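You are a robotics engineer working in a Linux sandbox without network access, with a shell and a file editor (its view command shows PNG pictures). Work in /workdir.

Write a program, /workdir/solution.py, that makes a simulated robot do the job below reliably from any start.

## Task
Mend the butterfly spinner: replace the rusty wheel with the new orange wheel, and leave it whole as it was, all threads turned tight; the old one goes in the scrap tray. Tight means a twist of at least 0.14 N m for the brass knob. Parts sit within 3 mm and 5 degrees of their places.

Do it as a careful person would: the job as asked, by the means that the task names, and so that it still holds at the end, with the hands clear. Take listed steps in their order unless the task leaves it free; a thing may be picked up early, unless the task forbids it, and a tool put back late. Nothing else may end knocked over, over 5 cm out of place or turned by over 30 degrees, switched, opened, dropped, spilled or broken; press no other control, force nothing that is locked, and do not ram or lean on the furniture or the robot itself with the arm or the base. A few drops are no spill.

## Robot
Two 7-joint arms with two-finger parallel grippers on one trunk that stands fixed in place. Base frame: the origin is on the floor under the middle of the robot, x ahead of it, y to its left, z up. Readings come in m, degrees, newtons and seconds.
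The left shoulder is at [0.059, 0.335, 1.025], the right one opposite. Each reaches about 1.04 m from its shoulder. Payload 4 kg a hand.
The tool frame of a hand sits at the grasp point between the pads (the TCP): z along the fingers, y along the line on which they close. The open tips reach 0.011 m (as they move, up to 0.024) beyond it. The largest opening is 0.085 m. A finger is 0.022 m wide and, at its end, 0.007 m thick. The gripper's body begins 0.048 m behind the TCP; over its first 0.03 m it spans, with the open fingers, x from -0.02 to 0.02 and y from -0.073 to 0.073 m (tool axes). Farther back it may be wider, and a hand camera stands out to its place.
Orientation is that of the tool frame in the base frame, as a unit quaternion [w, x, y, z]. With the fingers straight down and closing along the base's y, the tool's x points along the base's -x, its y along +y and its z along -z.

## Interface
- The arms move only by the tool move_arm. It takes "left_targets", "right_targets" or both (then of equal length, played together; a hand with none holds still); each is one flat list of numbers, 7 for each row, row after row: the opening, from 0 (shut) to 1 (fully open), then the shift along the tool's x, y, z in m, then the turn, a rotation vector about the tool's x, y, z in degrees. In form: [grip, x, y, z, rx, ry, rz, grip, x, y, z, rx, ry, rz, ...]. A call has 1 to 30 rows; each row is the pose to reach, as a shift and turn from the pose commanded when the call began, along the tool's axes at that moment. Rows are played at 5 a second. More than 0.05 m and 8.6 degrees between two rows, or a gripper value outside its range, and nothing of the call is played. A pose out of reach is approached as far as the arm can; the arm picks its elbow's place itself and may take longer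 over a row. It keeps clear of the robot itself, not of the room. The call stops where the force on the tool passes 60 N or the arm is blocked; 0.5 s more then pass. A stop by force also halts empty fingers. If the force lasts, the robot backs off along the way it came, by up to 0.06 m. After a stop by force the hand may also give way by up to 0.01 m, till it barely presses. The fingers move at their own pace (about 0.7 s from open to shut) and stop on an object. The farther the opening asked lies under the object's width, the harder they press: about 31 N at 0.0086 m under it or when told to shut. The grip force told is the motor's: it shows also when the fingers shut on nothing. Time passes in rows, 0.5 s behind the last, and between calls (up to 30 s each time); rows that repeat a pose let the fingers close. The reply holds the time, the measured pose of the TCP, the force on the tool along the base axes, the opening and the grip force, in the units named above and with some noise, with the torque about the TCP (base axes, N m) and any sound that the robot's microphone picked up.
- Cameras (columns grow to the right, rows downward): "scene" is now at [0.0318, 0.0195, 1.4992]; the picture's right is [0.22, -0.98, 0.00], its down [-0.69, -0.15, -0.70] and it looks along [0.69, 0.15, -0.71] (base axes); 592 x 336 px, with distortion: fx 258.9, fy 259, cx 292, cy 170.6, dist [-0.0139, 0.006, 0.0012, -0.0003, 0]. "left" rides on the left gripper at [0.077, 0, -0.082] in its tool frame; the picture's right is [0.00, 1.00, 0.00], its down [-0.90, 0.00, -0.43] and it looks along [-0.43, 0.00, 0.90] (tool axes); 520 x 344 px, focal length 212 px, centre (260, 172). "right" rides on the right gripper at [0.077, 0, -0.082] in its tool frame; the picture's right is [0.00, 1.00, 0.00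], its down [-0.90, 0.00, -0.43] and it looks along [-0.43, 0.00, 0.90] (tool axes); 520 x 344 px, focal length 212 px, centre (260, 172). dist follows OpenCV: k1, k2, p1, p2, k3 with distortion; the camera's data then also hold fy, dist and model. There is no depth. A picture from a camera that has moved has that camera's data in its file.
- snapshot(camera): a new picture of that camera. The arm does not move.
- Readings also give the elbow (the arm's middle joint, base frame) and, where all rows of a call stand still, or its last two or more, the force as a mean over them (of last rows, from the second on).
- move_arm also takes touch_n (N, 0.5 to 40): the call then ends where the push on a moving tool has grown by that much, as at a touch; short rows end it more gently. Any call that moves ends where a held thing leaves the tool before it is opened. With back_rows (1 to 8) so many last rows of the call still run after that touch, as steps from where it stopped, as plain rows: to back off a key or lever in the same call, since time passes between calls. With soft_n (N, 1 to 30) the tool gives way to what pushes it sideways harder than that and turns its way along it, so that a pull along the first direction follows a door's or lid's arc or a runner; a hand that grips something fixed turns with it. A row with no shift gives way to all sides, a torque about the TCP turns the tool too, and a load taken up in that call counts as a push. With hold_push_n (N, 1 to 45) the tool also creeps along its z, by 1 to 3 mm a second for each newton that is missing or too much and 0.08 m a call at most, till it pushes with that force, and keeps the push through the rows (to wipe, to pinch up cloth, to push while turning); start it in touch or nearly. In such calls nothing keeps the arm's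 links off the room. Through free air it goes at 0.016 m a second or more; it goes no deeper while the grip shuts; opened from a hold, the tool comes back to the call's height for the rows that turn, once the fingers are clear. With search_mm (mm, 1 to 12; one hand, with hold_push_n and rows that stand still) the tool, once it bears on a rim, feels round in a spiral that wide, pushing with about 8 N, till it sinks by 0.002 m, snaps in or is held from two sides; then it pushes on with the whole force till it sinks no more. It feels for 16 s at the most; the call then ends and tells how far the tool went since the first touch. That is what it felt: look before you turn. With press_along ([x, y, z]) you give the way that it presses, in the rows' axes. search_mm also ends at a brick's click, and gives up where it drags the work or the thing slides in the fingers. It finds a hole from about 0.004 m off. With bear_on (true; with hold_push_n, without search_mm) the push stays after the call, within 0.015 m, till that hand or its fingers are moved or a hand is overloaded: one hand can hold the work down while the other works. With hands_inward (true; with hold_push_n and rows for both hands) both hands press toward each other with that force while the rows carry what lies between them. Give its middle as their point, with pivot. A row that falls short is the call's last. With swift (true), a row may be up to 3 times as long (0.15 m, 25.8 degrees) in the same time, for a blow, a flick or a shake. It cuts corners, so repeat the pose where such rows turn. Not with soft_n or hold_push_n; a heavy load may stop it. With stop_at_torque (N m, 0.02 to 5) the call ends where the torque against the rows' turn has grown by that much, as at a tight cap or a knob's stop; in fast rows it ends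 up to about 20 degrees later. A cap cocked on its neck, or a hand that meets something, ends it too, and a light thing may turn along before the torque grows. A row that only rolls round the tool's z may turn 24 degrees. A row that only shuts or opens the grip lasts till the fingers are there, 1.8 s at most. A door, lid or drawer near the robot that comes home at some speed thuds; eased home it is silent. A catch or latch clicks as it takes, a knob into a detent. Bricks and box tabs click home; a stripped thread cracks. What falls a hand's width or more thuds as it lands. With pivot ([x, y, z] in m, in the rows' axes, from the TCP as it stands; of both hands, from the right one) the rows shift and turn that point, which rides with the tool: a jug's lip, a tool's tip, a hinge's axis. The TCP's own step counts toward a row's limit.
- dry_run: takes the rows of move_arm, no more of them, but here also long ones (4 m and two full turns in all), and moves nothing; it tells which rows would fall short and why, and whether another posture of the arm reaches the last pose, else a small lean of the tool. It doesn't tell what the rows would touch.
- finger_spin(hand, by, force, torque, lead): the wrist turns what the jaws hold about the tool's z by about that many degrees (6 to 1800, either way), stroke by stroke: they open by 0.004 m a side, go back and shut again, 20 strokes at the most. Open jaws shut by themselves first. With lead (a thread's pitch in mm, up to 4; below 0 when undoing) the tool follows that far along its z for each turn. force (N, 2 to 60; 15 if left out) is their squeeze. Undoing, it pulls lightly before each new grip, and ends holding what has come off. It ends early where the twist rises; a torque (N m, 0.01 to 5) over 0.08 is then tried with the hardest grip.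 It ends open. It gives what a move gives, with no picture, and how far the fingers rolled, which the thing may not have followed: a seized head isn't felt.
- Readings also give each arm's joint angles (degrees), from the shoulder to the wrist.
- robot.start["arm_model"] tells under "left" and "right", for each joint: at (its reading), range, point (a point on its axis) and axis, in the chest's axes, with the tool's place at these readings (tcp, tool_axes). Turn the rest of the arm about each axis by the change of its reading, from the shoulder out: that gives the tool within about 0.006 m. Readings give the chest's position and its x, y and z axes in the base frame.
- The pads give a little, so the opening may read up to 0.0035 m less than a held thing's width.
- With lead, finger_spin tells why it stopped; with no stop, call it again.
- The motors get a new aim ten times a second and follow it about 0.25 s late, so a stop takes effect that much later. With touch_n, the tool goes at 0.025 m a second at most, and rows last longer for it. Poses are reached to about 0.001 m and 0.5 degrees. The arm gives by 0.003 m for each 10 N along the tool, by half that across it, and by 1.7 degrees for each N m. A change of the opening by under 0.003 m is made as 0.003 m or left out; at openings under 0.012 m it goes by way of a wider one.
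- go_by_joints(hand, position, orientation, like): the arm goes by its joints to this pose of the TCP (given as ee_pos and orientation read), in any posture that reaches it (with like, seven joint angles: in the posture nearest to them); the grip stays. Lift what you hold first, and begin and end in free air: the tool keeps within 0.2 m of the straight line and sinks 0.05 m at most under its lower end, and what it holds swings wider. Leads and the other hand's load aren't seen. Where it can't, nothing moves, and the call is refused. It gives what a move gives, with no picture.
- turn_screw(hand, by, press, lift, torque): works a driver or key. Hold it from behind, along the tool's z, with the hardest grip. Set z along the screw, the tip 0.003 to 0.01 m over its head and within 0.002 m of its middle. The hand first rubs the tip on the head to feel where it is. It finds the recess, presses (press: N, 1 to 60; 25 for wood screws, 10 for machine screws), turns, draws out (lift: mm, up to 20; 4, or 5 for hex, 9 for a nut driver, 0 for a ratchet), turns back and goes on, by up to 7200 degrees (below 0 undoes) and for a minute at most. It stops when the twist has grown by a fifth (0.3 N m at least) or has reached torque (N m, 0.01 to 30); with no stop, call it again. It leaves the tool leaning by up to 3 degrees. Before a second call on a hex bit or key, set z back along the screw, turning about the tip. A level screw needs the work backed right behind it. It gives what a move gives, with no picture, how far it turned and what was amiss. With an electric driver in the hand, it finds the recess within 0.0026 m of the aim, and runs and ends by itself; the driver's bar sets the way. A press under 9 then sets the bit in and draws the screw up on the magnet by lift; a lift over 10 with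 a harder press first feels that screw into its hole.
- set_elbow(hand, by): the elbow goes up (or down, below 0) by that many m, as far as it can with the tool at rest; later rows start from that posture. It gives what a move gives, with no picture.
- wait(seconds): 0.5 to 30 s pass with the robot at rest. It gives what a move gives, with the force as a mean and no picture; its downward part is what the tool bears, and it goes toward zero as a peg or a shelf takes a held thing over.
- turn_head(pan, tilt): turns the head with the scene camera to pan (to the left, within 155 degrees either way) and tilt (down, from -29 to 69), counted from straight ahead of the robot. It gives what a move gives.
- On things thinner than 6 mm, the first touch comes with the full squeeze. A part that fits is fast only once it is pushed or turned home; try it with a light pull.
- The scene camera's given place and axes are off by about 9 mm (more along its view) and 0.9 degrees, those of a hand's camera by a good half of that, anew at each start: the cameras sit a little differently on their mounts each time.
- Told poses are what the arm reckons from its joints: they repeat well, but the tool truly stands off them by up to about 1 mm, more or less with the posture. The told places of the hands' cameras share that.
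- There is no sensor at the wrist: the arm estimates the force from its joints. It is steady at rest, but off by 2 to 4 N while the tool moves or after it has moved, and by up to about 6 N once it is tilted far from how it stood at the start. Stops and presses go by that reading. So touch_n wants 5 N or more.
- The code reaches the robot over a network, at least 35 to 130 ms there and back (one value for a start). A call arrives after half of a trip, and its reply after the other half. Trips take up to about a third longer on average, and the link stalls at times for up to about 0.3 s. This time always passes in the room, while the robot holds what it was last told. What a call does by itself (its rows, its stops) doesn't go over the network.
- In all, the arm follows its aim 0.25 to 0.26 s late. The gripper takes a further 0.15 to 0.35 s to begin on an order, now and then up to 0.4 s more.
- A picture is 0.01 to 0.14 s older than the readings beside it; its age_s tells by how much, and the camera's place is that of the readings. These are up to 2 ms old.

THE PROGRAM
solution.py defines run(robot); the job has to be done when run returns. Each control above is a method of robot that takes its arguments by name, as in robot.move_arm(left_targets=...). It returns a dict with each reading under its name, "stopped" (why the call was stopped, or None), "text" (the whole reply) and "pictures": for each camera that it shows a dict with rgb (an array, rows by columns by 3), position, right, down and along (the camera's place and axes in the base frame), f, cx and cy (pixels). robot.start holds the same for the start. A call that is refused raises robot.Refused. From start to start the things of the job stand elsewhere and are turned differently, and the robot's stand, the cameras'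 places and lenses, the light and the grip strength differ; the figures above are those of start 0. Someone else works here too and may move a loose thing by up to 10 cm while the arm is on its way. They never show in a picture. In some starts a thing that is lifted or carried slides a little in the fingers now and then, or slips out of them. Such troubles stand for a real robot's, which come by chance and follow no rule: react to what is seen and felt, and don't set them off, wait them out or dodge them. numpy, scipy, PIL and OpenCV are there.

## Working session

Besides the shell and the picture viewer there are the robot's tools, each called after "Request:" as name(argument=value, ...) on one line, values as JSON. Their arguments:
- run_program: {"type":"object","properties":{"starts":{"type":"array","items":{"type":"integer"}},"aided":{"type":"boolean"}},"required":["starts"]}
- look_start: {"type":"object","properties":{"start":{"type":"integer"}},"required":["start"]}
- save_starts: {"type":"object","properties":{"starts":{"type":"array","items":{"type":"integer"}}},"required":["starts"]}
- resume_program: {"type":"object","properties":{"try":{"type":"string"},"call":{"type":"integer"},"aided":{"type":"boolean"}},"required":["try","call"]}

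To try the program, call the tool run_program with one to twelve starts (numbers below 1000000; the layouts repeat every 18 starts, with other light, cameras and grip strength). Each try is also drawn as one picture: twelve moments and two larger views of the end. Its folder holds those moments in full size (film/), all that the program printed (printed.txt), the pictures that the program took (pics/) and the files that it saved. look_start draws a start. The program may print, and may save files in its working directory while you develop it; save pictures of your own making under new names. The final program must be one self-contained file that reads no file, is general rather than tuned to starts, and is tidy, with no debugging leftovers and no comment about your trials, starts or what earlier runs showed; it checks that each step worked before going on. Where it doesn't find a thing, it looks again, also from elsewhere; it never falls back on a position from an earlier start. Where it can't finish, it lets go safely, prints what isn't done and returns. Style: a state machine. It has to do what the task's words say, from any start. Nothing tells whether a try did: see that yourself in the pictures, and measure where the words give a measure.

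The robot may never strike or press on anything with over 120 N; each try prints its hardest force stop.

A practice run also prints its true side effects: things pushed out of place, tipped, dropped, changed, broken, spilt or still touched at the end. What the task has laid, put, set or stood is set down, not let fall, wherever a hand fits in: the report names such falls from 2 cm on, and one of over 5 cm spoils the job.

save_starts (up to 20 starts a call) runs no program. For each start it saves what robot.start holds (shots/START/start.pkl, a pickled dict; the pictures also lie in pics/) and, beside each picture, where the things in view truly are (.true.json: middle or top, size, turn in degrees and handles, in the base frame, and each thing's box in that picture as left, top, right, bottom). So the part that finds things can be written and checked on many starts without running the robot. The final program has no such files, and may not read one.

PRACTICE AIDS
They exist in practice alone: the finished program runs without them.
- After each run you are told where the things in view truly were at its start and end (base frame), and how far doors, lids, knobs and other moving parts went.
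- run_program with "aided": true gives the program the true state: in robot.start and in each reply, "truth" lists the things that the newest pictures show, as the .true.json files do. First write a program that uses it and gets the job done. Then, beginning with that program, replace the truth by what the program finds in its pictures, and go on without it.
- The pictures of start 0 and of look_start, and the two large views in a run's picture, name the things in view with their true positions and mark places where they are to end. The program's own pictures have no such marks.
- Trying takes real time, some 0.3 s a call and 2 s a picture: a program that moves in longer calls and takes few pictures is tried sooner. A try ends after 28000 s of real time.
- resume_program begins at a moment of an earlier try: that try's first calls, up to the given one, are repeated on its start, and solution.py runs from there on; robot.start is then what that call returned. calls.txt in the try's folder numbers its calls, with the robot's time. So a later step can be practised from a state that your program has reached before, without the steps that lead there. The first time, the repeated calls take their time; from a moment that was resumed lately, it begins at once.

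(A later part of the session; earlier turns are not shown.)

```bash
cd /workdir && wc -l dev/main.py && sed -n 1,330p dev/main.py
```

```text
1181 dev/main.py
"""Mend the butterfly spinner with the left arm.

The knob is unscrewed, beads and wheels are lifted off the rod and parked on the table, the rusty wheel goes into
the tray, and the stack is built up again on the orange wheel. Beads and hubs are held with the hand leaning, so
that the rod passes in front of the palm and the hand camera looks straight down the bore. A part that slips is
sought from several sides, taken as it lies and stood up again.
Lengths are in m, angles in degrees, and the heights of parts count from the table top.
"""
from collections import Counter
from dataclasses import dataclass
from enum import Enum, auto

import cv2
import numpy as np
from scipy.ndimage import map_coordinates
from scipy.optimize import least_squares
from scipy.spatial.transform import Rotation


@dataclass(frozen=True)
class Part:
    name: str
    tint: str         # colour of its round body
    edge: str         # colour that shows this body's outline best
    width: float      # opening of the fingers that hold it
    length: float     # of its round body
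    radius: float     # of its outline from above
    outline: float    # height of that outline over its underside
    seat: float       # height of its underside on the rod
    hold: float       # height of the finger tips over its underside
    lean: float = 38  # of the hand that holds it
    wings: str = ''   # colour of its butterflies

    @property
    def span(self):
        return 0.095 if self.wings else 0.04


KNOB = Part('brass knob', 'brass', 'gold', 0.0272, 0.019, 0.0134, 0.013, 0.135, 0.0012, lean=0)
RED = Part('red bead', 'red', 'red', 0.0215, 0.014, 0.0109, 0.007, 0.120, 0.0025)
BLUE = Part('blue wheel', 'brass', 'gold', 0.0232, 0.024, 0.0112, 0.024, 0.096, 0.0105, wings='blue')
GREEN = Part('green bead', 'green', 'green', 0.0287, 0.020, 0.0151, 0.010, 0.076, 0.003)
RUSTY = Part('rusty wheel', 'rust', 'rust', 0.0232, 0.024, 0.0115, 0.024, 0.052, 0.0105, wings='rust')
ORANGE = Part('orange wheel', 'brass', 'gold', 0.0232, 0.024, 0.0112, 0.024, 0.052, 0.0105, wings='orange')
AS_FOUND = (RUSTY, GREEN, BLUE, RED, KNOB)
MENDED = (ORANGE, GREEN, BLUE, RED, KNOB)

# The spinner and the tray
TABLE_GUESS = 0.74
FOOT_RADIUS, FOOT_HEIGHT = 0.0695, 0.015
ROD_TIP, THREAD_START, PITCH = 0.144, 0.141, 0.001
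WIRE_HEIGHT, WING_HEIGHT, WING_RADIUS, WHEEL_HEIGHT = 0.009, 0.02, 0.057, 0.035
KNOB_HEIGHT, KNOB_NECK, KNOB_TILT_ON_BALL = 0.034, 0.005, 123
TRAY_HALF, TRAY_FLOOR, TRAY_RIM = 0.115, 0.004, 0.025
TIGHT = 0.3

# The robot
SHOULDER = np.array([0.059, 0.335, 1.025])
WRIST_BACK, WRIST_NEAREST, WRIST_FARTHEST = 0.309, 0.27, 0.712
FULL_OPENING, HALF_PAD = 0.085, 0.011
CAMERA = np.array([0.077, 0.0, -0.082])
OPEN_CORNER, FINGER_THICKNESS = np.array([0.011, 0.0414, 0.008]), 0.008
EASY_POSTURE = [20, 10, 0, 98, 10, 52, -25]
RIGHT_HAND_ASIDE = np.array([0.40, -0.40, 1.15])
# Balls (x, y, z, radius) that fill the half-open hand in the tool frame; the first four are the finger tips
HAND = np.array([[x, y, 0.016, 0.005] for x in (-0.006, 0.006) for y in (-0.027, 0.027)]
                + [[0, side * y, z, radius] for side in (-1, 1) for y, z, radius in ((0.034, -0.015, 0.014),
                                                                                      (0.048, -0.058, 0.022))]
                + [[0, 0, -0.1, 0.042], [0, 0, -0.16, 0.05], [0, 0, -0.23, 0.055], [0.077, 0, -0.1, 0.03]])

# The way of working
LOOK_LEAN, STANDING_LEANS = 38, (-15, 55)
GRIP_DEPTH, STROKE = 0.0125, 300
CARRY_HEIGHT, LOOK_HEIGHT, CLOSE_HEIGHT, SURVEY_HEIGHT = 0.156, 0.32, 0.175, 0.45
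SURVEY_PLACES = ((0.55, 0.2), (0.55, 0.5), (0.55, -0.05))
MOST_REPEATS, MOST_STEPS = 6, 200

UP = np.array([0.0, 0.0, 1.0])
CELL = 0.003
GRID = np.moveaxis(np.mgrid[0.3:1.15:CELL, -0.65:1.0:CELL], 0, -1)

# Each tint: a measure of colour that is zero on grey, and the share of the brightness from which it is certain
TINTS = {
    'red': (lambda r, g, b: np.minimum(r - g, r - 2 * g + b), 0.3),
    'green': (lambda r, g, b: g - np.maximum(r, b), 0.2),
    'blue': (lambda r, g, b: b - np.maximum(r, g), 0.12),
    'brass': (lambda r, g, b: np.minimum(2 * (g - b) - 0.84 * (r - b), 2 * r - g - b), 0.1),
    'gold': (lambda r, g, b: (r + g - 2 * b) / (r + g + b + 0.25), None),
    'orange': (lambda r, g, b: r - g, 0.11),
    'rust': (lambda r, g, b: r - g, 0.055),
    'wire': (lambda r, g, b: 0.2 + r - b, None),
    'dark': (lambda r, g, b: 2 - np.minimum(np.minimum(r, g), b), None),
}


class Setback(Exception):
    """A step did not work."""


# ---------------------------------------------------------------- geometry

def unit(angle):
    angle = np.radians(angle)
    return np.stack([np.cos(angle), np.sin(angle)], -1)


def at(xy, z):
    xy = np.asarray(xy, float)[..., :2]
    return np.concatenate([xy, np.full(xy.shape[:-1] + (1,), z)], -1)


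def distance(a, b):
    return np.linalg.norm(np.subtract(a, b), axis=-1)


def wrap(angle, period=360):
    return (angle + period / 2) % period - period / 2


def tool_turn(heading, lean):
    """Fingers down and leaning toward the heading, with the camera on the far side."""
    return Rotation.from_euler('xyz', np.stack(np.broadcast_arrays(180, -lean, heading), -1), degrees=True)


def easy_heading(xy):
    """A heading that suits the arm: away from its shoulder, with the wrist a little bent."""
    away = np.asarray(xy) - SHOULDER[:2]
    return np.degrees(np.arctan2(away[..., 1], away[..., 0])) + 10


def finger_length(width):
    """How far the tips reach beyond the TCP at an opening."""
    return np.sqrt(0.05715 ** 2 - (width / 2 - 0.0051) ** 2) - 0.0327


def hold_point(part, lean):
    """The middle of a held part's underside, in the tool frame."""
    sin, cos = np.sin(np.radians(lean)), np.cos(np.radians(lean))
    drop = part.hold + GRIP_DEPTH * cos + HALF_PAD * np.abs(sin)
    return np.stack([-drop * sin, 0 * drop, finger_length(part.width) - GRIP_DEPTH + drop * cos], -1)


def hold_pose(part, xy, z, heading, lean=None):
    """The pose that holds a part upright with its underside at this place."""
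    lean = part.lean if lean is None else lean
    turn = tool_turn(heading, lean)
    return at(xy, z) - turn.apply(hold_point(part, lean)), turn


def look_pose(xy, z, heading, lean=LOOK_LEAN):
    """The pose that puts the hand camera at this place."""
    turn = tool_turn(heading, lean)
    return at(xy, z) - turn.apply(CAMERA), turn


def hand_balls(poses):
    return poses[0][:, None] + np.einsum('pij,bj->pbi', poses[1].as_matrix(), HAND[:, :3])


def leeway(poses, table, columns):
    """For each pose, the hand's gap to the table and to columns (x, y, radius, height), or the arm's reach to spare."""
    balls = hand_balls(poses) - table * UP
    gaps = [(balls[..., 2] - HAND[:, 3])[:, 4:].min(1)]
    for x, y, radius, height in columns:
        gaps.append((np.maximum(distance(balls[..., :2], (x, y)) - radius, balls[..., 2] - height) - HAND[:, 3]).min(1))
    for rise in (0, CARRY_HEIGHT):
        stretch = distance(poses[0] + rise * UP - poses[1].apply([0, 0, WRIST_BACK]), SHOULDER)
        gaps += [WRIST_FARTHEST - stretch, stretch - WRIST_NEAREST]
    return np.min(gaps, 0)


# ---------------------------------------------------------------- seeing

def sample(image, pixels):
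    return cv2.remap(image, pixels.astype(np.float32), None, cv2.INTER_LINEAR)


def blur(image, sigma):
    return cv2.GaussianBlur(image.astype(np.float32), (0, 0), sigma)


def steepest_falls(image, pixels, normals, reach):
    """Where the image falls most steeply along each normal, in pixels, and by how much."""
    offsets = np.arange(-reach - 0.75, reach + 0.8, 0.25)
    profile = sample(image, pixels[:, None] + offsets[:, None] * normals[:, None])
    fall = cv2.GaussianBlur(profile[:, :-6] - profile[:, 6:], (9, 1), 1.5)
    best = fall.argmax(1)
    inner = np.clip(best, 1, fall.shape[1] - 2)
    a, b, c = (fall[np.arange(len(fall)), inner + k] for k in (-1, 0, 1))
    shift = offsets[inner + 3] + 0.25 * np.clip((c - a) / (2 * (2 * b - a - c) + 1e-9), -1, 1)
    return shift, np.where(best == inner, np.maximum(b, 0), 0)


@dataclass
class Circle:
    middle: np.ndarray
    radius: float
    seen: float          # share of the outline that was found
    pixels: np.ndarray


class View:
    """A picture and its camera. Colours are scaled so that the table is a neutral grey."""

    def __init__(self, picture, mount, table, white=None):
        self.picture, self.table = picture, table
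        self.remount(mount)
        self.white = self.table_colour() if white is None else white
        self.rgb = picture['rgb'].astype(np.float32) / self.white

    def remount(self, mount):
        """Corrects the told camera by a shift and a turn in its own axes."""
        told = Rotation.from_matrix(np.array([self.picture[k] for k in ('right', 'down', 'along')]).T)
        self.position = self.picture['position'] + told.apply(mount[:3])
        self.axes = (told * Rotation.from_rotvec(mount[3:])).as_matrix()

    def project(self, points):
        lens = self.picture
        local = (points - self.position) @ self.axes
        x, y = (np.clip(local[..., k] / np.maximum(local[..., 2], 1e-3), -3, 3) for k in (0, 1))
        k1, k2, p1, p2, k3 = lens.get('dist', np.zeros(5))
        rr = x * x + y * y
        gain = 1 + rr * (k1 + rr * (k2 + rr * k3))
        u = x * gain + 2 * p1 * x * y + p2 * (rr + 2 * x * x)
        v = y * gain + 2 * p2 * x * y + p1 * (rr + 2 * y * y)
        return np.stack([lens['cx'] - 0.5 + lens['f'] * u, lens['cy'] - 0.5 + lens.get('fy', lens['f']) * v], -1)

    def pixels(self, xy, height):
        return self.project(at(xy, self.table + height))

    def places(self, pixels, height):
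        """Where the rays of these pixels meet a level plane."""
        lens = self.picture
        matrix = np.array([[lens['f'], 0, lens['cx'] - 0.5], [0, lens.get('fy', lens['f']), lens['cy'] - 0.5],
                           [0, 0, 1]])
        rays = at(cv2.undistortPoints(pixels.reshape(-1, 1, 2), matrix, lens.get('dist'))[:, 0], 1) @ self.axes.T
        return self.position[:2] + rays[:, :2] * (self.table + height - self.position[2]) / rays[:, 2:]

    def level(self, image, xy, height):
        """The image's values at places of a level plane."""
        return sample(image, self.pixels(xy, height))

    def table_colour(self):
        """The commonest bright colour within the arm's reach."""
        near = GRID[(GRID[..., 0] > 0.5) & (distance(GRID, SHOULDER[:2]) < 0.85)][None, ::3]
        colours = self.level(blur(self.picture['rgb'], 2), near, 0)[0] + 1
        colours = colours[colours.sum(1) > 0.7 * np.percentile(colours.sum(1), 80)]
        chroma = np.log(colours[:, [0, 2]] / colours[:, [1]])
        counts, xs, ys = np.histogram2d(*chroma.T, bins=150, range=[[-0.75, 0.75]] * 2)
        i, j = np.unravel_index(blur(counts, 1.5).argmax(), counts.shape)
        return np.median(colours[np.abs(chroma - [xs[i], ys[j]] - 0.005).max(1) < 0.03], 0)

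    def tint(self, name):
        return np.maximum(TINTS[name][0](*np.moveaxis(self.rgb, -1, 0)), 0)

    def mask(self, name):
        return np.clip(2 * self.tint(name) / (self.rgb.sum(-1) + 0.3) / TINTS[name][1] - 1, 0, 1)

    def shades(self, height):
        """Brightness, green over red and blue over green on the grid."""
        r, g, b = np.moveaxis(self.level(blur(self.rgb, 1.5), GRID, height), -1, 0)
        light = (r + g + b) / 3
        return light, (g - r) / (light + 1e-3), (b - g) / (light + 1e-3)

    def bare_table(self):
        light, green, blue = self.shades(0)
        return (light > 0.35) & (np.abs(blur(green, 1.5)) < 0.03) & (np.abs(blur(blue, 1.5)) < 0.032)

    def circle(self, tint, guess, height, radius, reach, sized=False):
        """Fits a level round outline near guess; with sized, its radius stays as given."""
        image = self.tint(tint)
        pixel = distance(at(guess, self.table + height), self.position) / self.picture['f']
        around = unit(np.arange(0, 360, 4))
        steps = np.arange(-reach, reach + pixel / 2, pixel)
        middles = guess + np.stack(np.meshgrid(steps, steps), -1).reshape(-1, 2)
        inside, outside = (self.level(image, middles[:, None] + (radius + side * pixel) * around, height)
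                           for side in (-1.5, 1.5))
        middle = middles[np.sqrt(np.maximum(inside - outside, 0)).sum(1).argmax()]
        design = np.c_[around, np.full(len(around), 0.0 if sized else 1.0)]
        for span in (2.5, 2, 1.5):
            rim = self.pixels(middle + radius * around, height)
            outward = self.pixels(middle + (radius + pixel) * around, height) - rim
            shift, strength = steepest_falls(image, rim, outward, span)
            weight = np.minimum(strength / (np.percentile(strength, 75) + 1e-6), 1) * (strength > 0.03)
            change = np.zeros(3)
            for scale in (2, 1, 0.6, 0.6):
                w = (weight / (1 + ((shift - design @ change) / scale) ** 2)) ** 2
                change = np.linalg.solve(design.T @ (design * w[:, None]) + 0.01 * np.eye(3), design.T @ (w * shift))
            middle, radius = middle + pixel * change[:2], radius + pixel * change[2]
        good = (np.abs(shift - design @ change) < 0.7) & (weight > 0.25)
        return Circle(middle, radius, good.mean(), (rim + shift[:, None] * outward)[good])

    def foot(self, guess, reach=0.006):
        """The middle of the spinner's foot, or None."""
        found = self.circle('dark', guess, FOOT_HEIGHT, FOOT_RADIUS, reach, sized=True)
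        inside = self.level(self.rgb, found.middle + 0.9 * FOOT_RADIUS * unit(np.arange(0, 360, 5))[None], FOOT_HEIGHT)
        return found.middle if found.seen > 0.2 and np.median(inside.min(-1)) < 0.6 else None

    def body(self, part, guess, bottom, reach, least_seen=0.6):
        """The middle of an upright part's round body, or None."""
        found = self.circle(part.edge, guess, bottom + part.outline, part.radius, reach)
        return found.middle if found.seen > least_seen and abs(found.radius / part.radius - 1) < 0.13 else None

    def finger_corner(self, image, pose, side, reach):
        """The pixel of a fully open finger's front corner in an image of darkness, and the share of its edges found."""
        def pixel(points):
            return self.project(pose[0] + pose[1].apply((OPEN_CORNER + points) * [1, side, 1]))

        edges = (([0, 0.0015, 0], [0, 0.0065, 0]), ([-0.002, 0, 0], [-0.018, 0, 0]),
                 ([0, FINGER_THICKNESS, -0.002], [0, FINGER_THICKNESS, -0.009]))
        points, normals = [], []
        for ends in edges:
            line = pixel(np.linspace(*ends, 10))
            normal = (line[-1] - line[0])[::-1] * [1, -1] / distance(line[-1], line[0])
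            points.append(line)
            normals.append(np.tile(normal * np.sign(normal @ (line[0] - pixel([0, 0.002, -0.01]))), (10, 1)))
        points, normals = np.vstack(points), np.vstack(normals)
        shifts = np.mgrid[-reach:reach + 1, -reach:reach + 1].reshape(2, -1).T
        inside, outside = (sample(image, shifts[:, None] + points + step * normals) for step in (-1.2, 1.2))
        shift = shifts[np.sqrt(np.maximum(inside - outside, 0)).sum(1).argmax()]
        offset, strength = steepest_falls(image, points + shift, normals, 2)
        found = strength > 0.05
        fit = least_squares(lambda d: (normals @ d - offset) * found, np.zeros(2), loss='cauchy', f_scale=0.3)
        return pixel(np.zeros(3)) + shift + fit.x, np.mean(found & (np.abs(fit.fun) < 0.7))

    def calibrate(self, finger_image, pose, guess):
        """From over the whole spinner: the camera's mount, the rod's place and the table's height, or None."""
        knob_height = KNOB.seat + KNOB.outline
        corners = pose[0] + pose[1].apply(OPEN_CORNER * [[1, -1, 1], [1, 1, 1]])
```

```bash
cd /workdir && sed -n 330,760p dev/main.py
```

```text
        def misfit(x):
            self.remount(x[:6])
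            self.table = x[8]
            knob_radii = distance(self.places(knob.pixels, knob_height), x[6:8])
            foot_radii = distance(self.places(foot.pixels, FOOT_HEIGHT), x[6:8])
            return np.r_[3 * (self.project(corners) - [pixel for pixel, _ in fingers]).ravel(),
                         (knob_radii - knob_radii.mean()) / 0.0008, (foot_radii - FOOT_RADIUS) / 0.0014, x[:6] / 0.03]

        x = np.r_[np.zeros(6), guess, self.table]
        self.remount(x[:6])
        for reach, least_seen in ((25, 0.4), (4, 0.4), (3, 0.75)):
            fingers = [self.finger_corner(finger_image, pose, side, reach) for side in (-1, 1)]
            knob = self.circle(KNOB.tint, x[6:8], knob_height, KNOB.radius, reach * 0.001)
            foot = max((self.circle('dark', knob.middle, FOOT_HEIGHT, FOOT_RADIUS * size, 0.008)
                        for size in (0.96, 1, 1.04)), key=lambda circle: circle.seen)
            if knob.seen < 0.5 or foot.seen < 0.25 or min(seen for _, seen in fingers) < least_seen:
                return None
            x = least_squares(misfit, x, x_scale=1e-3).x
            misfit(x)
        return (x[:6], x[6:8], x[8]) if np.abs(x[:3]).max() < 0.025 and np.abs(x[3:6]).max() < 0.05 else None

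    def find_wheel(self, part, bottom, allowed):
        """The rough middle of three butterflies, or None."""
        wings = blur(self.level(self.mask(part.wings), GRID, bottom + WING_HEIGHT), 0.012 / CELL)
        shifted = [np.roll(wings, -np.rint(WING_RADIUS * unit(angle) / CELL).astype(int), (0, 1))
                   for angle in range(0, 360, 10)]
        peaks = [np.sqrt(np.maximum(shifted[k] - shifted[(k + 6) % 36], 0)) for k in range(36)]
        score = np.max([sum(peaks[k::12]) for k in range(12)], 0) * allowed
        return GRID.reshape(-1, 2)[score.argmax()] if score.max() > 1.5 else None

    def find_small(self, part, allowed):
        """The rough middle of a bead or the knob on the table, or None."""
        mask = self.level(self.mask(part.tint), GRID, part.outline)
        score = (blur(mask, 0.6 * part.radius / CELL) - blur(mask, 2.5 * part.radius / CELL)) * allowed
        return GRID.reshape(-1, 2)[score.argmax()] if score.max() > 0.25 else None

    def find_tray(self, allowed, least=0.55):
        """The middle of the square of cool grey, or None."""
        light, green, blue = self.shades(TRAY_RIM / 2)
        plain = (light > 0.4) & (np.abs(green - 0.04) < 0.1) & (np.abs(blue - 0.04) < 0.1)
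        grey = (np.clip((green + 0.15 * blue - 0.034) / 0.014, -1, 1) * plain).astype(np.float32)
        offsets = np.moveaxis(np.mgrid[-70:71, -70:71], 0, -1) * CELL
        score = np.zeros_like(grey)
        for yaw in range(0, 90, 6):
            size = np.maximum(np.abs(offsets @ unit(yaw)), np.abs(offsets @ unit(yaw + 90)))
            inside, band = size < TRAY_HALF, (size >= TRAY_HALF) & (size < TRAY_HALF + 0.025)
            score = np.maximum(score, cv2.filter2D(grey, -1, inside / inside.sum() - band / band.sum()) * allowed)
        return GRID.reshape(-1, 2)[score.argmax()] if score.max() > least else None

    def wing_moment(self, part, middle, bottom):
        """How strongly a wheel's butterflies show round this middle, and the rough direction of one."""
        angles = np.arange(0, 360, 2)
        ring = middle + np.linspace(0.04, 0.08, 20)[:, None, None] * unit(angles)
        wings = self.level(self.mask(part.wings), ring, bottom + WING_HEIGHT)
        moment = np.mean(wings * np.exp(3j * np.radians(angles)))
        return abs(moment), np.angle(moment, deg=True) / 3

    def wheel_yaw(self, part, middle, bottom):
        """The direction of one of a wheel's three wires."""
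        rough = self.wing_moment(part, middle, bottom)[1]
        turns = np.arange(-14, 14.1, 0.5)
        angles = (rough + np.array([0, 120, 240])[:, None] + turns).ravel()
        ring = middle + np.linspace(0.022, 0.034, 15)[:, None, None] * unit(angles)
        wires = self.level(self.tint('wire'), ring, bottom + WIRE_HEIGHT).reshape(-1, len(turns)).mean(0)
        wires = np.maximum(wires - 0.6 * np.median(wires) - 0.4 * wires.max(), 0)
        return rough + wires @ turns / (wires.sum() + 1e-9)

    def on_rod(self, part, rod):
        """Whether a wheel is on the rod, or a bead or the knob is on top of it."""
        if part.wings:
            return self.wing_moment(part, rod, part.seat)[0] > 0.05
        ring = rod + part.radius * np.array([0.78, 0.88])[:, None, None] * unit(np.arange(0, 360, 10))
        return self.level(self.mask(part.tint), ring, part.seat + part.outline).mean() > 0.45

    def patches(self, tint, radius, points):
        """How well the picture shows a patch of this colour and size at each point."""
        mask, size = self.mask(tint), radius * self.picture['f'] / (self.position[2] - self.table)
        image = np.sqrt(np.maximum(blur(mask, 0.6 * size) - blur(mask, 2 * size), 0))
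        return map_coordinates(image, np.moveaxis(self.project(points), -1, 0)[::-1], order=1)

    def lie(self, part, middle):
        """The middle and the axis of a bead or the knob: it stands unless its shape from above has a direction."""
        offsets = np.moveaxis(np.mgrid[-35:36, -35:36], 0, -1) * 0.001
        mask = 2 * self.level(self.mask(part.tint), middle[:2] + offsets, middle[2] - self.table) - 1
        near, azimuths, scores = distance(offsets, 0) < 0.012, np.arange(0, 360, 6), []
        for azimuth in azimuths:
            along, across = offsets @ unit(azimuth), np.abs(offsets @ unit(azimuth + 90))
            neck = (along > 0) & (along < KNOB_HEIGHT - KNOB.length / 2) & (across < KNOB_NECK) & (part is KNOB)
            shape = neck | ((2 * along / part.length) ** 4 + (across / part.radius) ** 4 < 1)
            scores.append(cv2.filter2D(mask, -1, shape / shape.sum())[near])
        direction = np.ptp(np.max(scores, 1))
        if direction < (0.15 if part is KNOB else 0.25):
            return middle, UP
        cos, sin = unit(KNOB_TILT_ON_BALL if part is KNOB and direction < 0.31 else 90)
        way, place = np.unravel_index(np.argmax(scores), np.shape(scores))
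        return middle + at(offsets[near][place], 0), at(sin * unit(azimuths[way]), cos)


def find_in_space(views, part, points):
    """The point at which the views agree on a part's body, and the axis of a wheel, or None."""
    body = np.mean([view.patches(part.tint, part.radius, points) for view in views], 0)
    if not part.wings:
        return (points[body.argmax()], UP) if body.max() > 0.35 else None
    ranks = np.argsort(-body)[:5000]
    ranks = ranks[np.sort(np.unique(np.rint(points[ranks] / 0.012), axis=0, return_index=True)[1])[:60]]
    tilts = np.mgrid[-70:71:7, -70:71:7, 0:1].reshape(3, -1).T
    turns = Rotation.from_rotvec(tilts[distance(tilts, 0) <= 70], degrees=True).as_matrix()
    ring = np.einsum('tij,wj->twi', turns, at(WING_RADIUS * unit(np.arange(0, 360, 8)), WING_HEIGHT - part.length / 2))
    wings = np.mean([view.patches(part.wings, 0.02, points[ranks, None, None] + ring) for view in views], 0)
    score = wings.reshape(len(ranks), len(turns), 3, -1).mean(2).max(2) + body[ranks, None]
    hub, turn = np.unravel_index(score.argmax(), score.shape)
    return (points[ranks[hub]], turns[turn, :, 2]) if score[hub, turn] - body[ranks[hub]] > 0.3 else None


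# ---------------------------------------------------------------- moving

def row(opening, shift=(0, 0, 0), turn=(0, 0, 0)):
    return [float(x) for x in (min(opening / FULL_OPENING, 1), *shift, *turn)]


class Arm:
    """One arm. Rows count from the commanded pose, which is tracked here as aim."""

    def __init__(self, robot, hand):
        self.robot, self.hand = robot, hand
        self.read(robot.start)
        self.opening = FULL_OPENING
        self.aim, self.doubt = self.pose, 0.0

    def read(self, reply):
        w, x, y, z = reply[self.hand + '_orientation']
        self.pose = np.array(reply[self.hand + '_ee_pos']), Rotation.from_quat([x, y, z, w])
        self.width = reply[self.hand + '_width']
        self.joints = reply[self.hand + '_joint angles']
        self.wrist_roll = self.joints[6]
        self.stopped = reply.get('stopped')

    def restart(self):
        """After a stop the commanded pose is the measured one."""
        self.aim, self.doubt = self.pose, 0.001 ** 2

    def play(self, rows, **options):
        reply = self.robot.move_arm(**{self.hand + '_targets': sum(rows, [])}, **options)
        self.read(reply)
        last = rows[-1]
        place, turn = self.aim
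        self.opening = last[0] * FULL_OPENING
        self.aim = place + turn.apply(last[1:4]), turn * Rotation.from_rotvec(last[4:], degrees=True)
        self.doubt += (0.005 * np.linalg.norm(last[1:4])) ** 2
        if not self.stopped and 'out of reach' in reply['text'] and distance(self.pose[0], self.aim[0]) > 0.004:
            self.stopped = 'out of reach'
        if self.stopped or 'search_mm' in options:
            self.restart()

    def go(self, *poses, opening=None, stride=0.048, **options):
        """Goes through the poses along straight lines."""
        opening = self.opening if opening is None else opening
        path, (place, turn) = [], self.aim
        for next_place, next_turn in poses:
            swing = (turn.inv() * next_turn).as_rotvec(degrees=True)
            count = int(max(distance(place, next_place) / stride, np.linalg.norm(swing) / 8.3)) + 1
            path += [(place + (next_place - place) * share, turn * Rotation.from_rotvec(swing * share, degrees=True))
                     for share in np.arange(1, count + 1) / count]
            place, turn = next_place, next_turn
        for first in range(0, len(path), 30):
            origin, back = self.aim[0], self.aim[1].inv()
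            self.play([row(opening, back.apply(place - origin), (back * turn).as_rotvec(degrees=True))
                       for place, turn in path[first:first + 30]], **options)
            if self.stopped:
                return

    def go_by_joints(self, pose, like):
        x, y, z, w = pose[1].as_quat()
        self.read(self.robot.go_by_joints(hand=self.hand, position=pose[0].tolist(), orientation=[w, x, y, z],
                                          like=like))
        self.restart()

    def twisted(self):
        """Whether the shoulder or the wrist has swung over to its far side, where joints run out of range."""
        return self.joints[1] < 0 or self.joints[5] < -10

    def settle(self):
        """In free air the measured pose tells about the commanded one."""
        gain = self.doubt / (self.doubt + 0.00035 ** 2)
        self.aim = self.aim[0] + gain * (self.pose[0] - self.aim[0]), self.aim[1]
        self.doubt *= 1 - gain

    def raised(self, rise):
        return self.aim[0] + rise * UP, self.aim[1]

    def set_fingers(self, opening):
        self.play([row(opening)])

    def roll(self, angle, advance=0.0, opening=None, **options):
        """Sets the fingers, then rolls about the tool's axis and advances along it."""
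        opening = self.opening if opening is None else opening
        count = int(max(abs(angle) / 23.5, abs(advance) / 0.0005)) + 1
        first = 0 if opening != self.opening else 1
        self.play([row(opening, (0, 0, advance * k / count), (0, 0, angle * k / count))
                   for k in range(first, count + 1)], **options)


# ---------------------------------------------------------------- the job

class State(Enum):
    SURVEY = auto()
    GAUGE = auto()
    INSPECT = auto()
    UNSCREW = auto()
    TAKE = auto()
    PARK = auto()
    SCRAP = auto()
    FETCH = auto()
    THREAD = auto()
    ALIGN = auto()
    SCREW = auto()
    TIGHTEN = auto()
    RECOVER = auto()
    RESCUE = auto()
    DONE = auto()


@dataclass
class Grip:
    place: np.ndarray
    turn: Rotation
    stands: bool    # whether the part will stand when it is set down
    lean: float     # of the hand then
    gap: float
    cost: float


class Mender:
    """The state machine: each state is the method of its name and returns the next state."""

    def __init__(self, robot):
        self.robot = robot
        self.arm = Arm(robot, 'left')
        self.view = self.white = None
        self.mount, self.table = np.zeros(6), TABLE_GUESS
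        self.free = np.zeros(GRID.shape[:2], bool)
        self.rod = self.tray = None
        self.stack = list(AS_FOUND)     # what is on the rod, from below
        self.places = {}                # where the parts that are off the rod were last seen
        self.strays = []                # those of them that have to be sought and stood up
        self.failed_grips = []          # the hand's turns with which the last of these could not be taken
        self.held = self.wanted = None
        self.lean = 0                   # of the hand while the held part is upright
        self.rod_heading = None         # the hand's heading that puts the held part on the right way round
        self.yaws, self.yaw_errors = {}, {}
        self.thread_length = self.turned = 0
        self.scrapped = self.tight = False
        self.fetches = 0                # of the wanted part, since it was last wanted anew or stood up

    def run(self):
        state, setbacks = State.SURVEY, Counter()
        for _ in range(MOST_STEPS):
            try:
                state = getattr(self, state.name.lower())()
            except (Setback, self.robot.Refused) as trouble:
                print(f'{state.name}: {trouble}')
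                setbacks[str(trouble)[:60]] += 1
                state = State.RECOVER
            if state is State.DONE or MOST_REPEATS in setbacks.values():
                break
        self.finish()

    # ------------------------------------------------------------ shared steps

    def lose(self, part, why):
        if part not in self.strays:
            self.strays.append(part)
        raise Setback(f'the {part.name} {why}')

    def check(self):
        """Raises where the held part is gone."""
        if self.held and self.arm.width < self.held.width / 2:
            part, self.held = self.held, None
            self.lose(part, 'slipped out of the fingers')

    def check_stop(self):
        """Raises where a move that should have run through did not."""
        stopped = self.arm.stopped
        if stopped:
            self.arm.read(self.robot.wait(seconds=0.7))
        self.check()
        if stopped:
            raise Setback(f'the arm stopped: {stopped}')

    def move(self, *poses, **options):
        self.arm.go(*poses, **options)
        self.check_stop()
        self.arm.settle()

    def feel(self, *poses, force=6):
        """Moves slowly and tells whether it touched something on the way."""
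        self.arm.go(*poses, stride=0.005, touch_n=force)
        self.check()
        return bool(self.arm.stopped)

    def search(self, millimetres):
        """Lets the held part feel its way down onto the rod."""
        down = self.arm.aim[1].inv().apply(-UP).tolist()
        self.arm.play([row(0)] * 5, hold_push_n=8, search_mm=millimetres, press_along=down)
        self.check()

    def roll(self, angle, **options):
        self.arm.roll(angle, **options)
        self.check_stop()

    def look(self):
        """Takes a picture; with an empty hand, it also renews the map of the free table."""
        picture = self.robot.snapshot(camera='left')['pictures']['left']
        view = self.view = View(picture, self.mount, self.table, self.white)
        self.white = view.white
        if not self.held:
            place, turn = self.arm.pose
            fingers = view.project(place + turn.apply([0.011, 0, 0.024]))[1] - 12
            u, v = np.moveaxis(view.pixels(GRID, 0), -1, 0)
            shown = (u > 3) & (u < picture['rgb'].shape[1] - 4) & (v > 3) & (v < fingers)
            self.free[shown] = view.bare_table()[shown]
        return view

    def look_from(self, xy, height, heading, lean=LOOK_LEAN):
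        """Goes over the spinner's top with the empty hand and looks down with open fingers."""
        rise = look_pose(xy, self.table + LOOK_HEIGHT, heading, lean)[0][2] - self.arm.aim[0][2]
        if rise > 0.02 and self.arm.opening < FULL_OPENING:
            self.move(self.arm.raised(min(rise, 0.06)))
        self.move(look_pose(xy, self.table + height, heading, lean), opening=FULL_OPENING)
        return self.look()

    def look_at(self, xy):
        """Looks at a place of the table from nearly over it."""
        heading = easy_heading(xy)
        short = max(distance(xy, SHOULDER[:2]) - 0.84, 0.05)
        return self.look_from(xy - short * unit(heading), LOOK_HEIGHT, heading)

    def unwind(self):
        """Brings the arm into its easy posture, high over the table."""
        pose = look_pose(SURVEY_PLACES[0], self.table + SURVEY_HEIGHT, 0, 25)
        if self.arm.aim[0][2] < pose[0][2] - 0.01:
            self.move(pose)
        try:
            self.arm.go_by_joints(pose, EASY_POSTURE)
        except self.robot.Refused:
            self.move(pose)

    def underside(self):
        """Where the middle of the held part's underside should be, with its height over the table."""
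        place, turn = self.arm.pose
        point = place + turn.apply(hold_point(self.held, self.lean))
        return point[:2], point[2] - self.table

    def carry(self, xy, heading, height=CARRY_HEIGHT):
        """Takes the held part up, over the rod's tip to this place, and down to a height."""
        over, goal = (hold_pose(self.held, xy, self.table + z, heading, self.lean) for z in (CARRY_HEIGHT, height))
        rise = over[0][2] - self.arm.aim[0][2]
        self.move(*[self.arm.raised(rise)] * int(rise > 0.003), over, *[goal] * (height < CARRY_HEIGHT))

    def close_on(self, part, lean, tolerance=0.003):
        self.arm.set_fingers(0)
        if abs(self.arm.width - part.width) > tolerance:
            self.arm.set_fingers(max(self.arm.width, part.width) + 0.016)
            raise Setback(f'the fingers did not close on the {part.name}')
        self.held, self.lean = part, lean

    def grasp(self, part, xy, height, heading):
        """Comes down round a part from just over it and shuts the fingers."""
        if self.feel(hold_pose(part, xy, self.table + height, heading), force=9):
            raise Setback(f'the fingers met something on the way to the {part.name}')
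        self.close_on(part, part.lean)

    def grasp_on_rod(self, part, heading):
        self.move(hold_pose(part, self.rod, self.table + CARRY_HEIGHT, heading), opening=part.width + 0.016)
        self.move(hold_pose(part, self.rod, self.table + part.seat + 0.02, heading), stride=0.025)
        self.grasp(part, self.rod, part.seat, heading)

    def release(self):
        self.held = None
        self.arm.set_fingers(self.arm.width + 0.016)

    def leave_rod(self):
        """Draws the open fingers up along the rod."""
        rise = self.table + CARRY_HEIGHT + 0.03 - self.arm.aim[0][2]
        self.move(self.arm.raised(max(rise, 0.01)), stride=0.03)

    def set_down(self, xy, height, heading):
        """Lowers the held part till it stands, lets go, and looks at where it is."""
        part = self.held
        self.carry(xy, heading, 0.042)
        touched = self.feel(hold_pose(part, xy, self.table + height - 0.012, heading, self.lean), force=5)
        if not touched or self.underside()[1] > height + 0.022:
            self.free[distance(GRID, xy) < 0.06] = False
            raise Setback(f'there is no place for the {part.name} here')
        self.release()
        self.places[part] = xy
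        return self.locate(part, height)

    def unlike(self, part, xy):
        """Whether places are clear of the other parts that could be taken for this one."""
        clear = np.ones(np.shape(xy)[:-1], bool)
        for other, place in self.places.items():
            if other is not part and {part, other} == {RUSTY, ORANGE}:
                clear &= distance(xy, place) > 0.09
            elif other is not part and other.tint == part.tint:
                clear &= distance(xy, place) > 0.025
        return clear

    def locate(self, part, bottom=0.0):
        """Finds a part near where it was last seen."""
        view, away = self.look_at(self.places[part]), distance(GRID, self.places[part])
        allowed = (away < 0.14) & (distance(GRID, self.rod) > 0.1) & self.unlike(part, GRID)
        if part.wings:
            found = view.find_wheel(part, bottom, allowed)
        else:
            found = view.find_small(part, allowed * (1 - 3 * away))
        if found is None:
            self.lose(part, 'is not where it was')
        self.places[part] = found
        return found

    def seek(self, part):
        """The middle and the axis of a part that may lie anywhere and anyhow, or None."""
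        views = [self.look_from(place, SURVEY_HEIGHT, 0) for place in SURVEY_PLACES]
        places = GRID[(GRID[..., 0] > 0.42) & (distance(GRID, SHOULDER[:2]) < 1) & self.unlike(part, GRID)]
        off_rod = distance(places, self.rod)
        layers = []
        for height in np.arange(0.007, 0.16, 0.003):
            if part.wings:
                possible = (height < 0.05) | (off_rod < 0.13)
```

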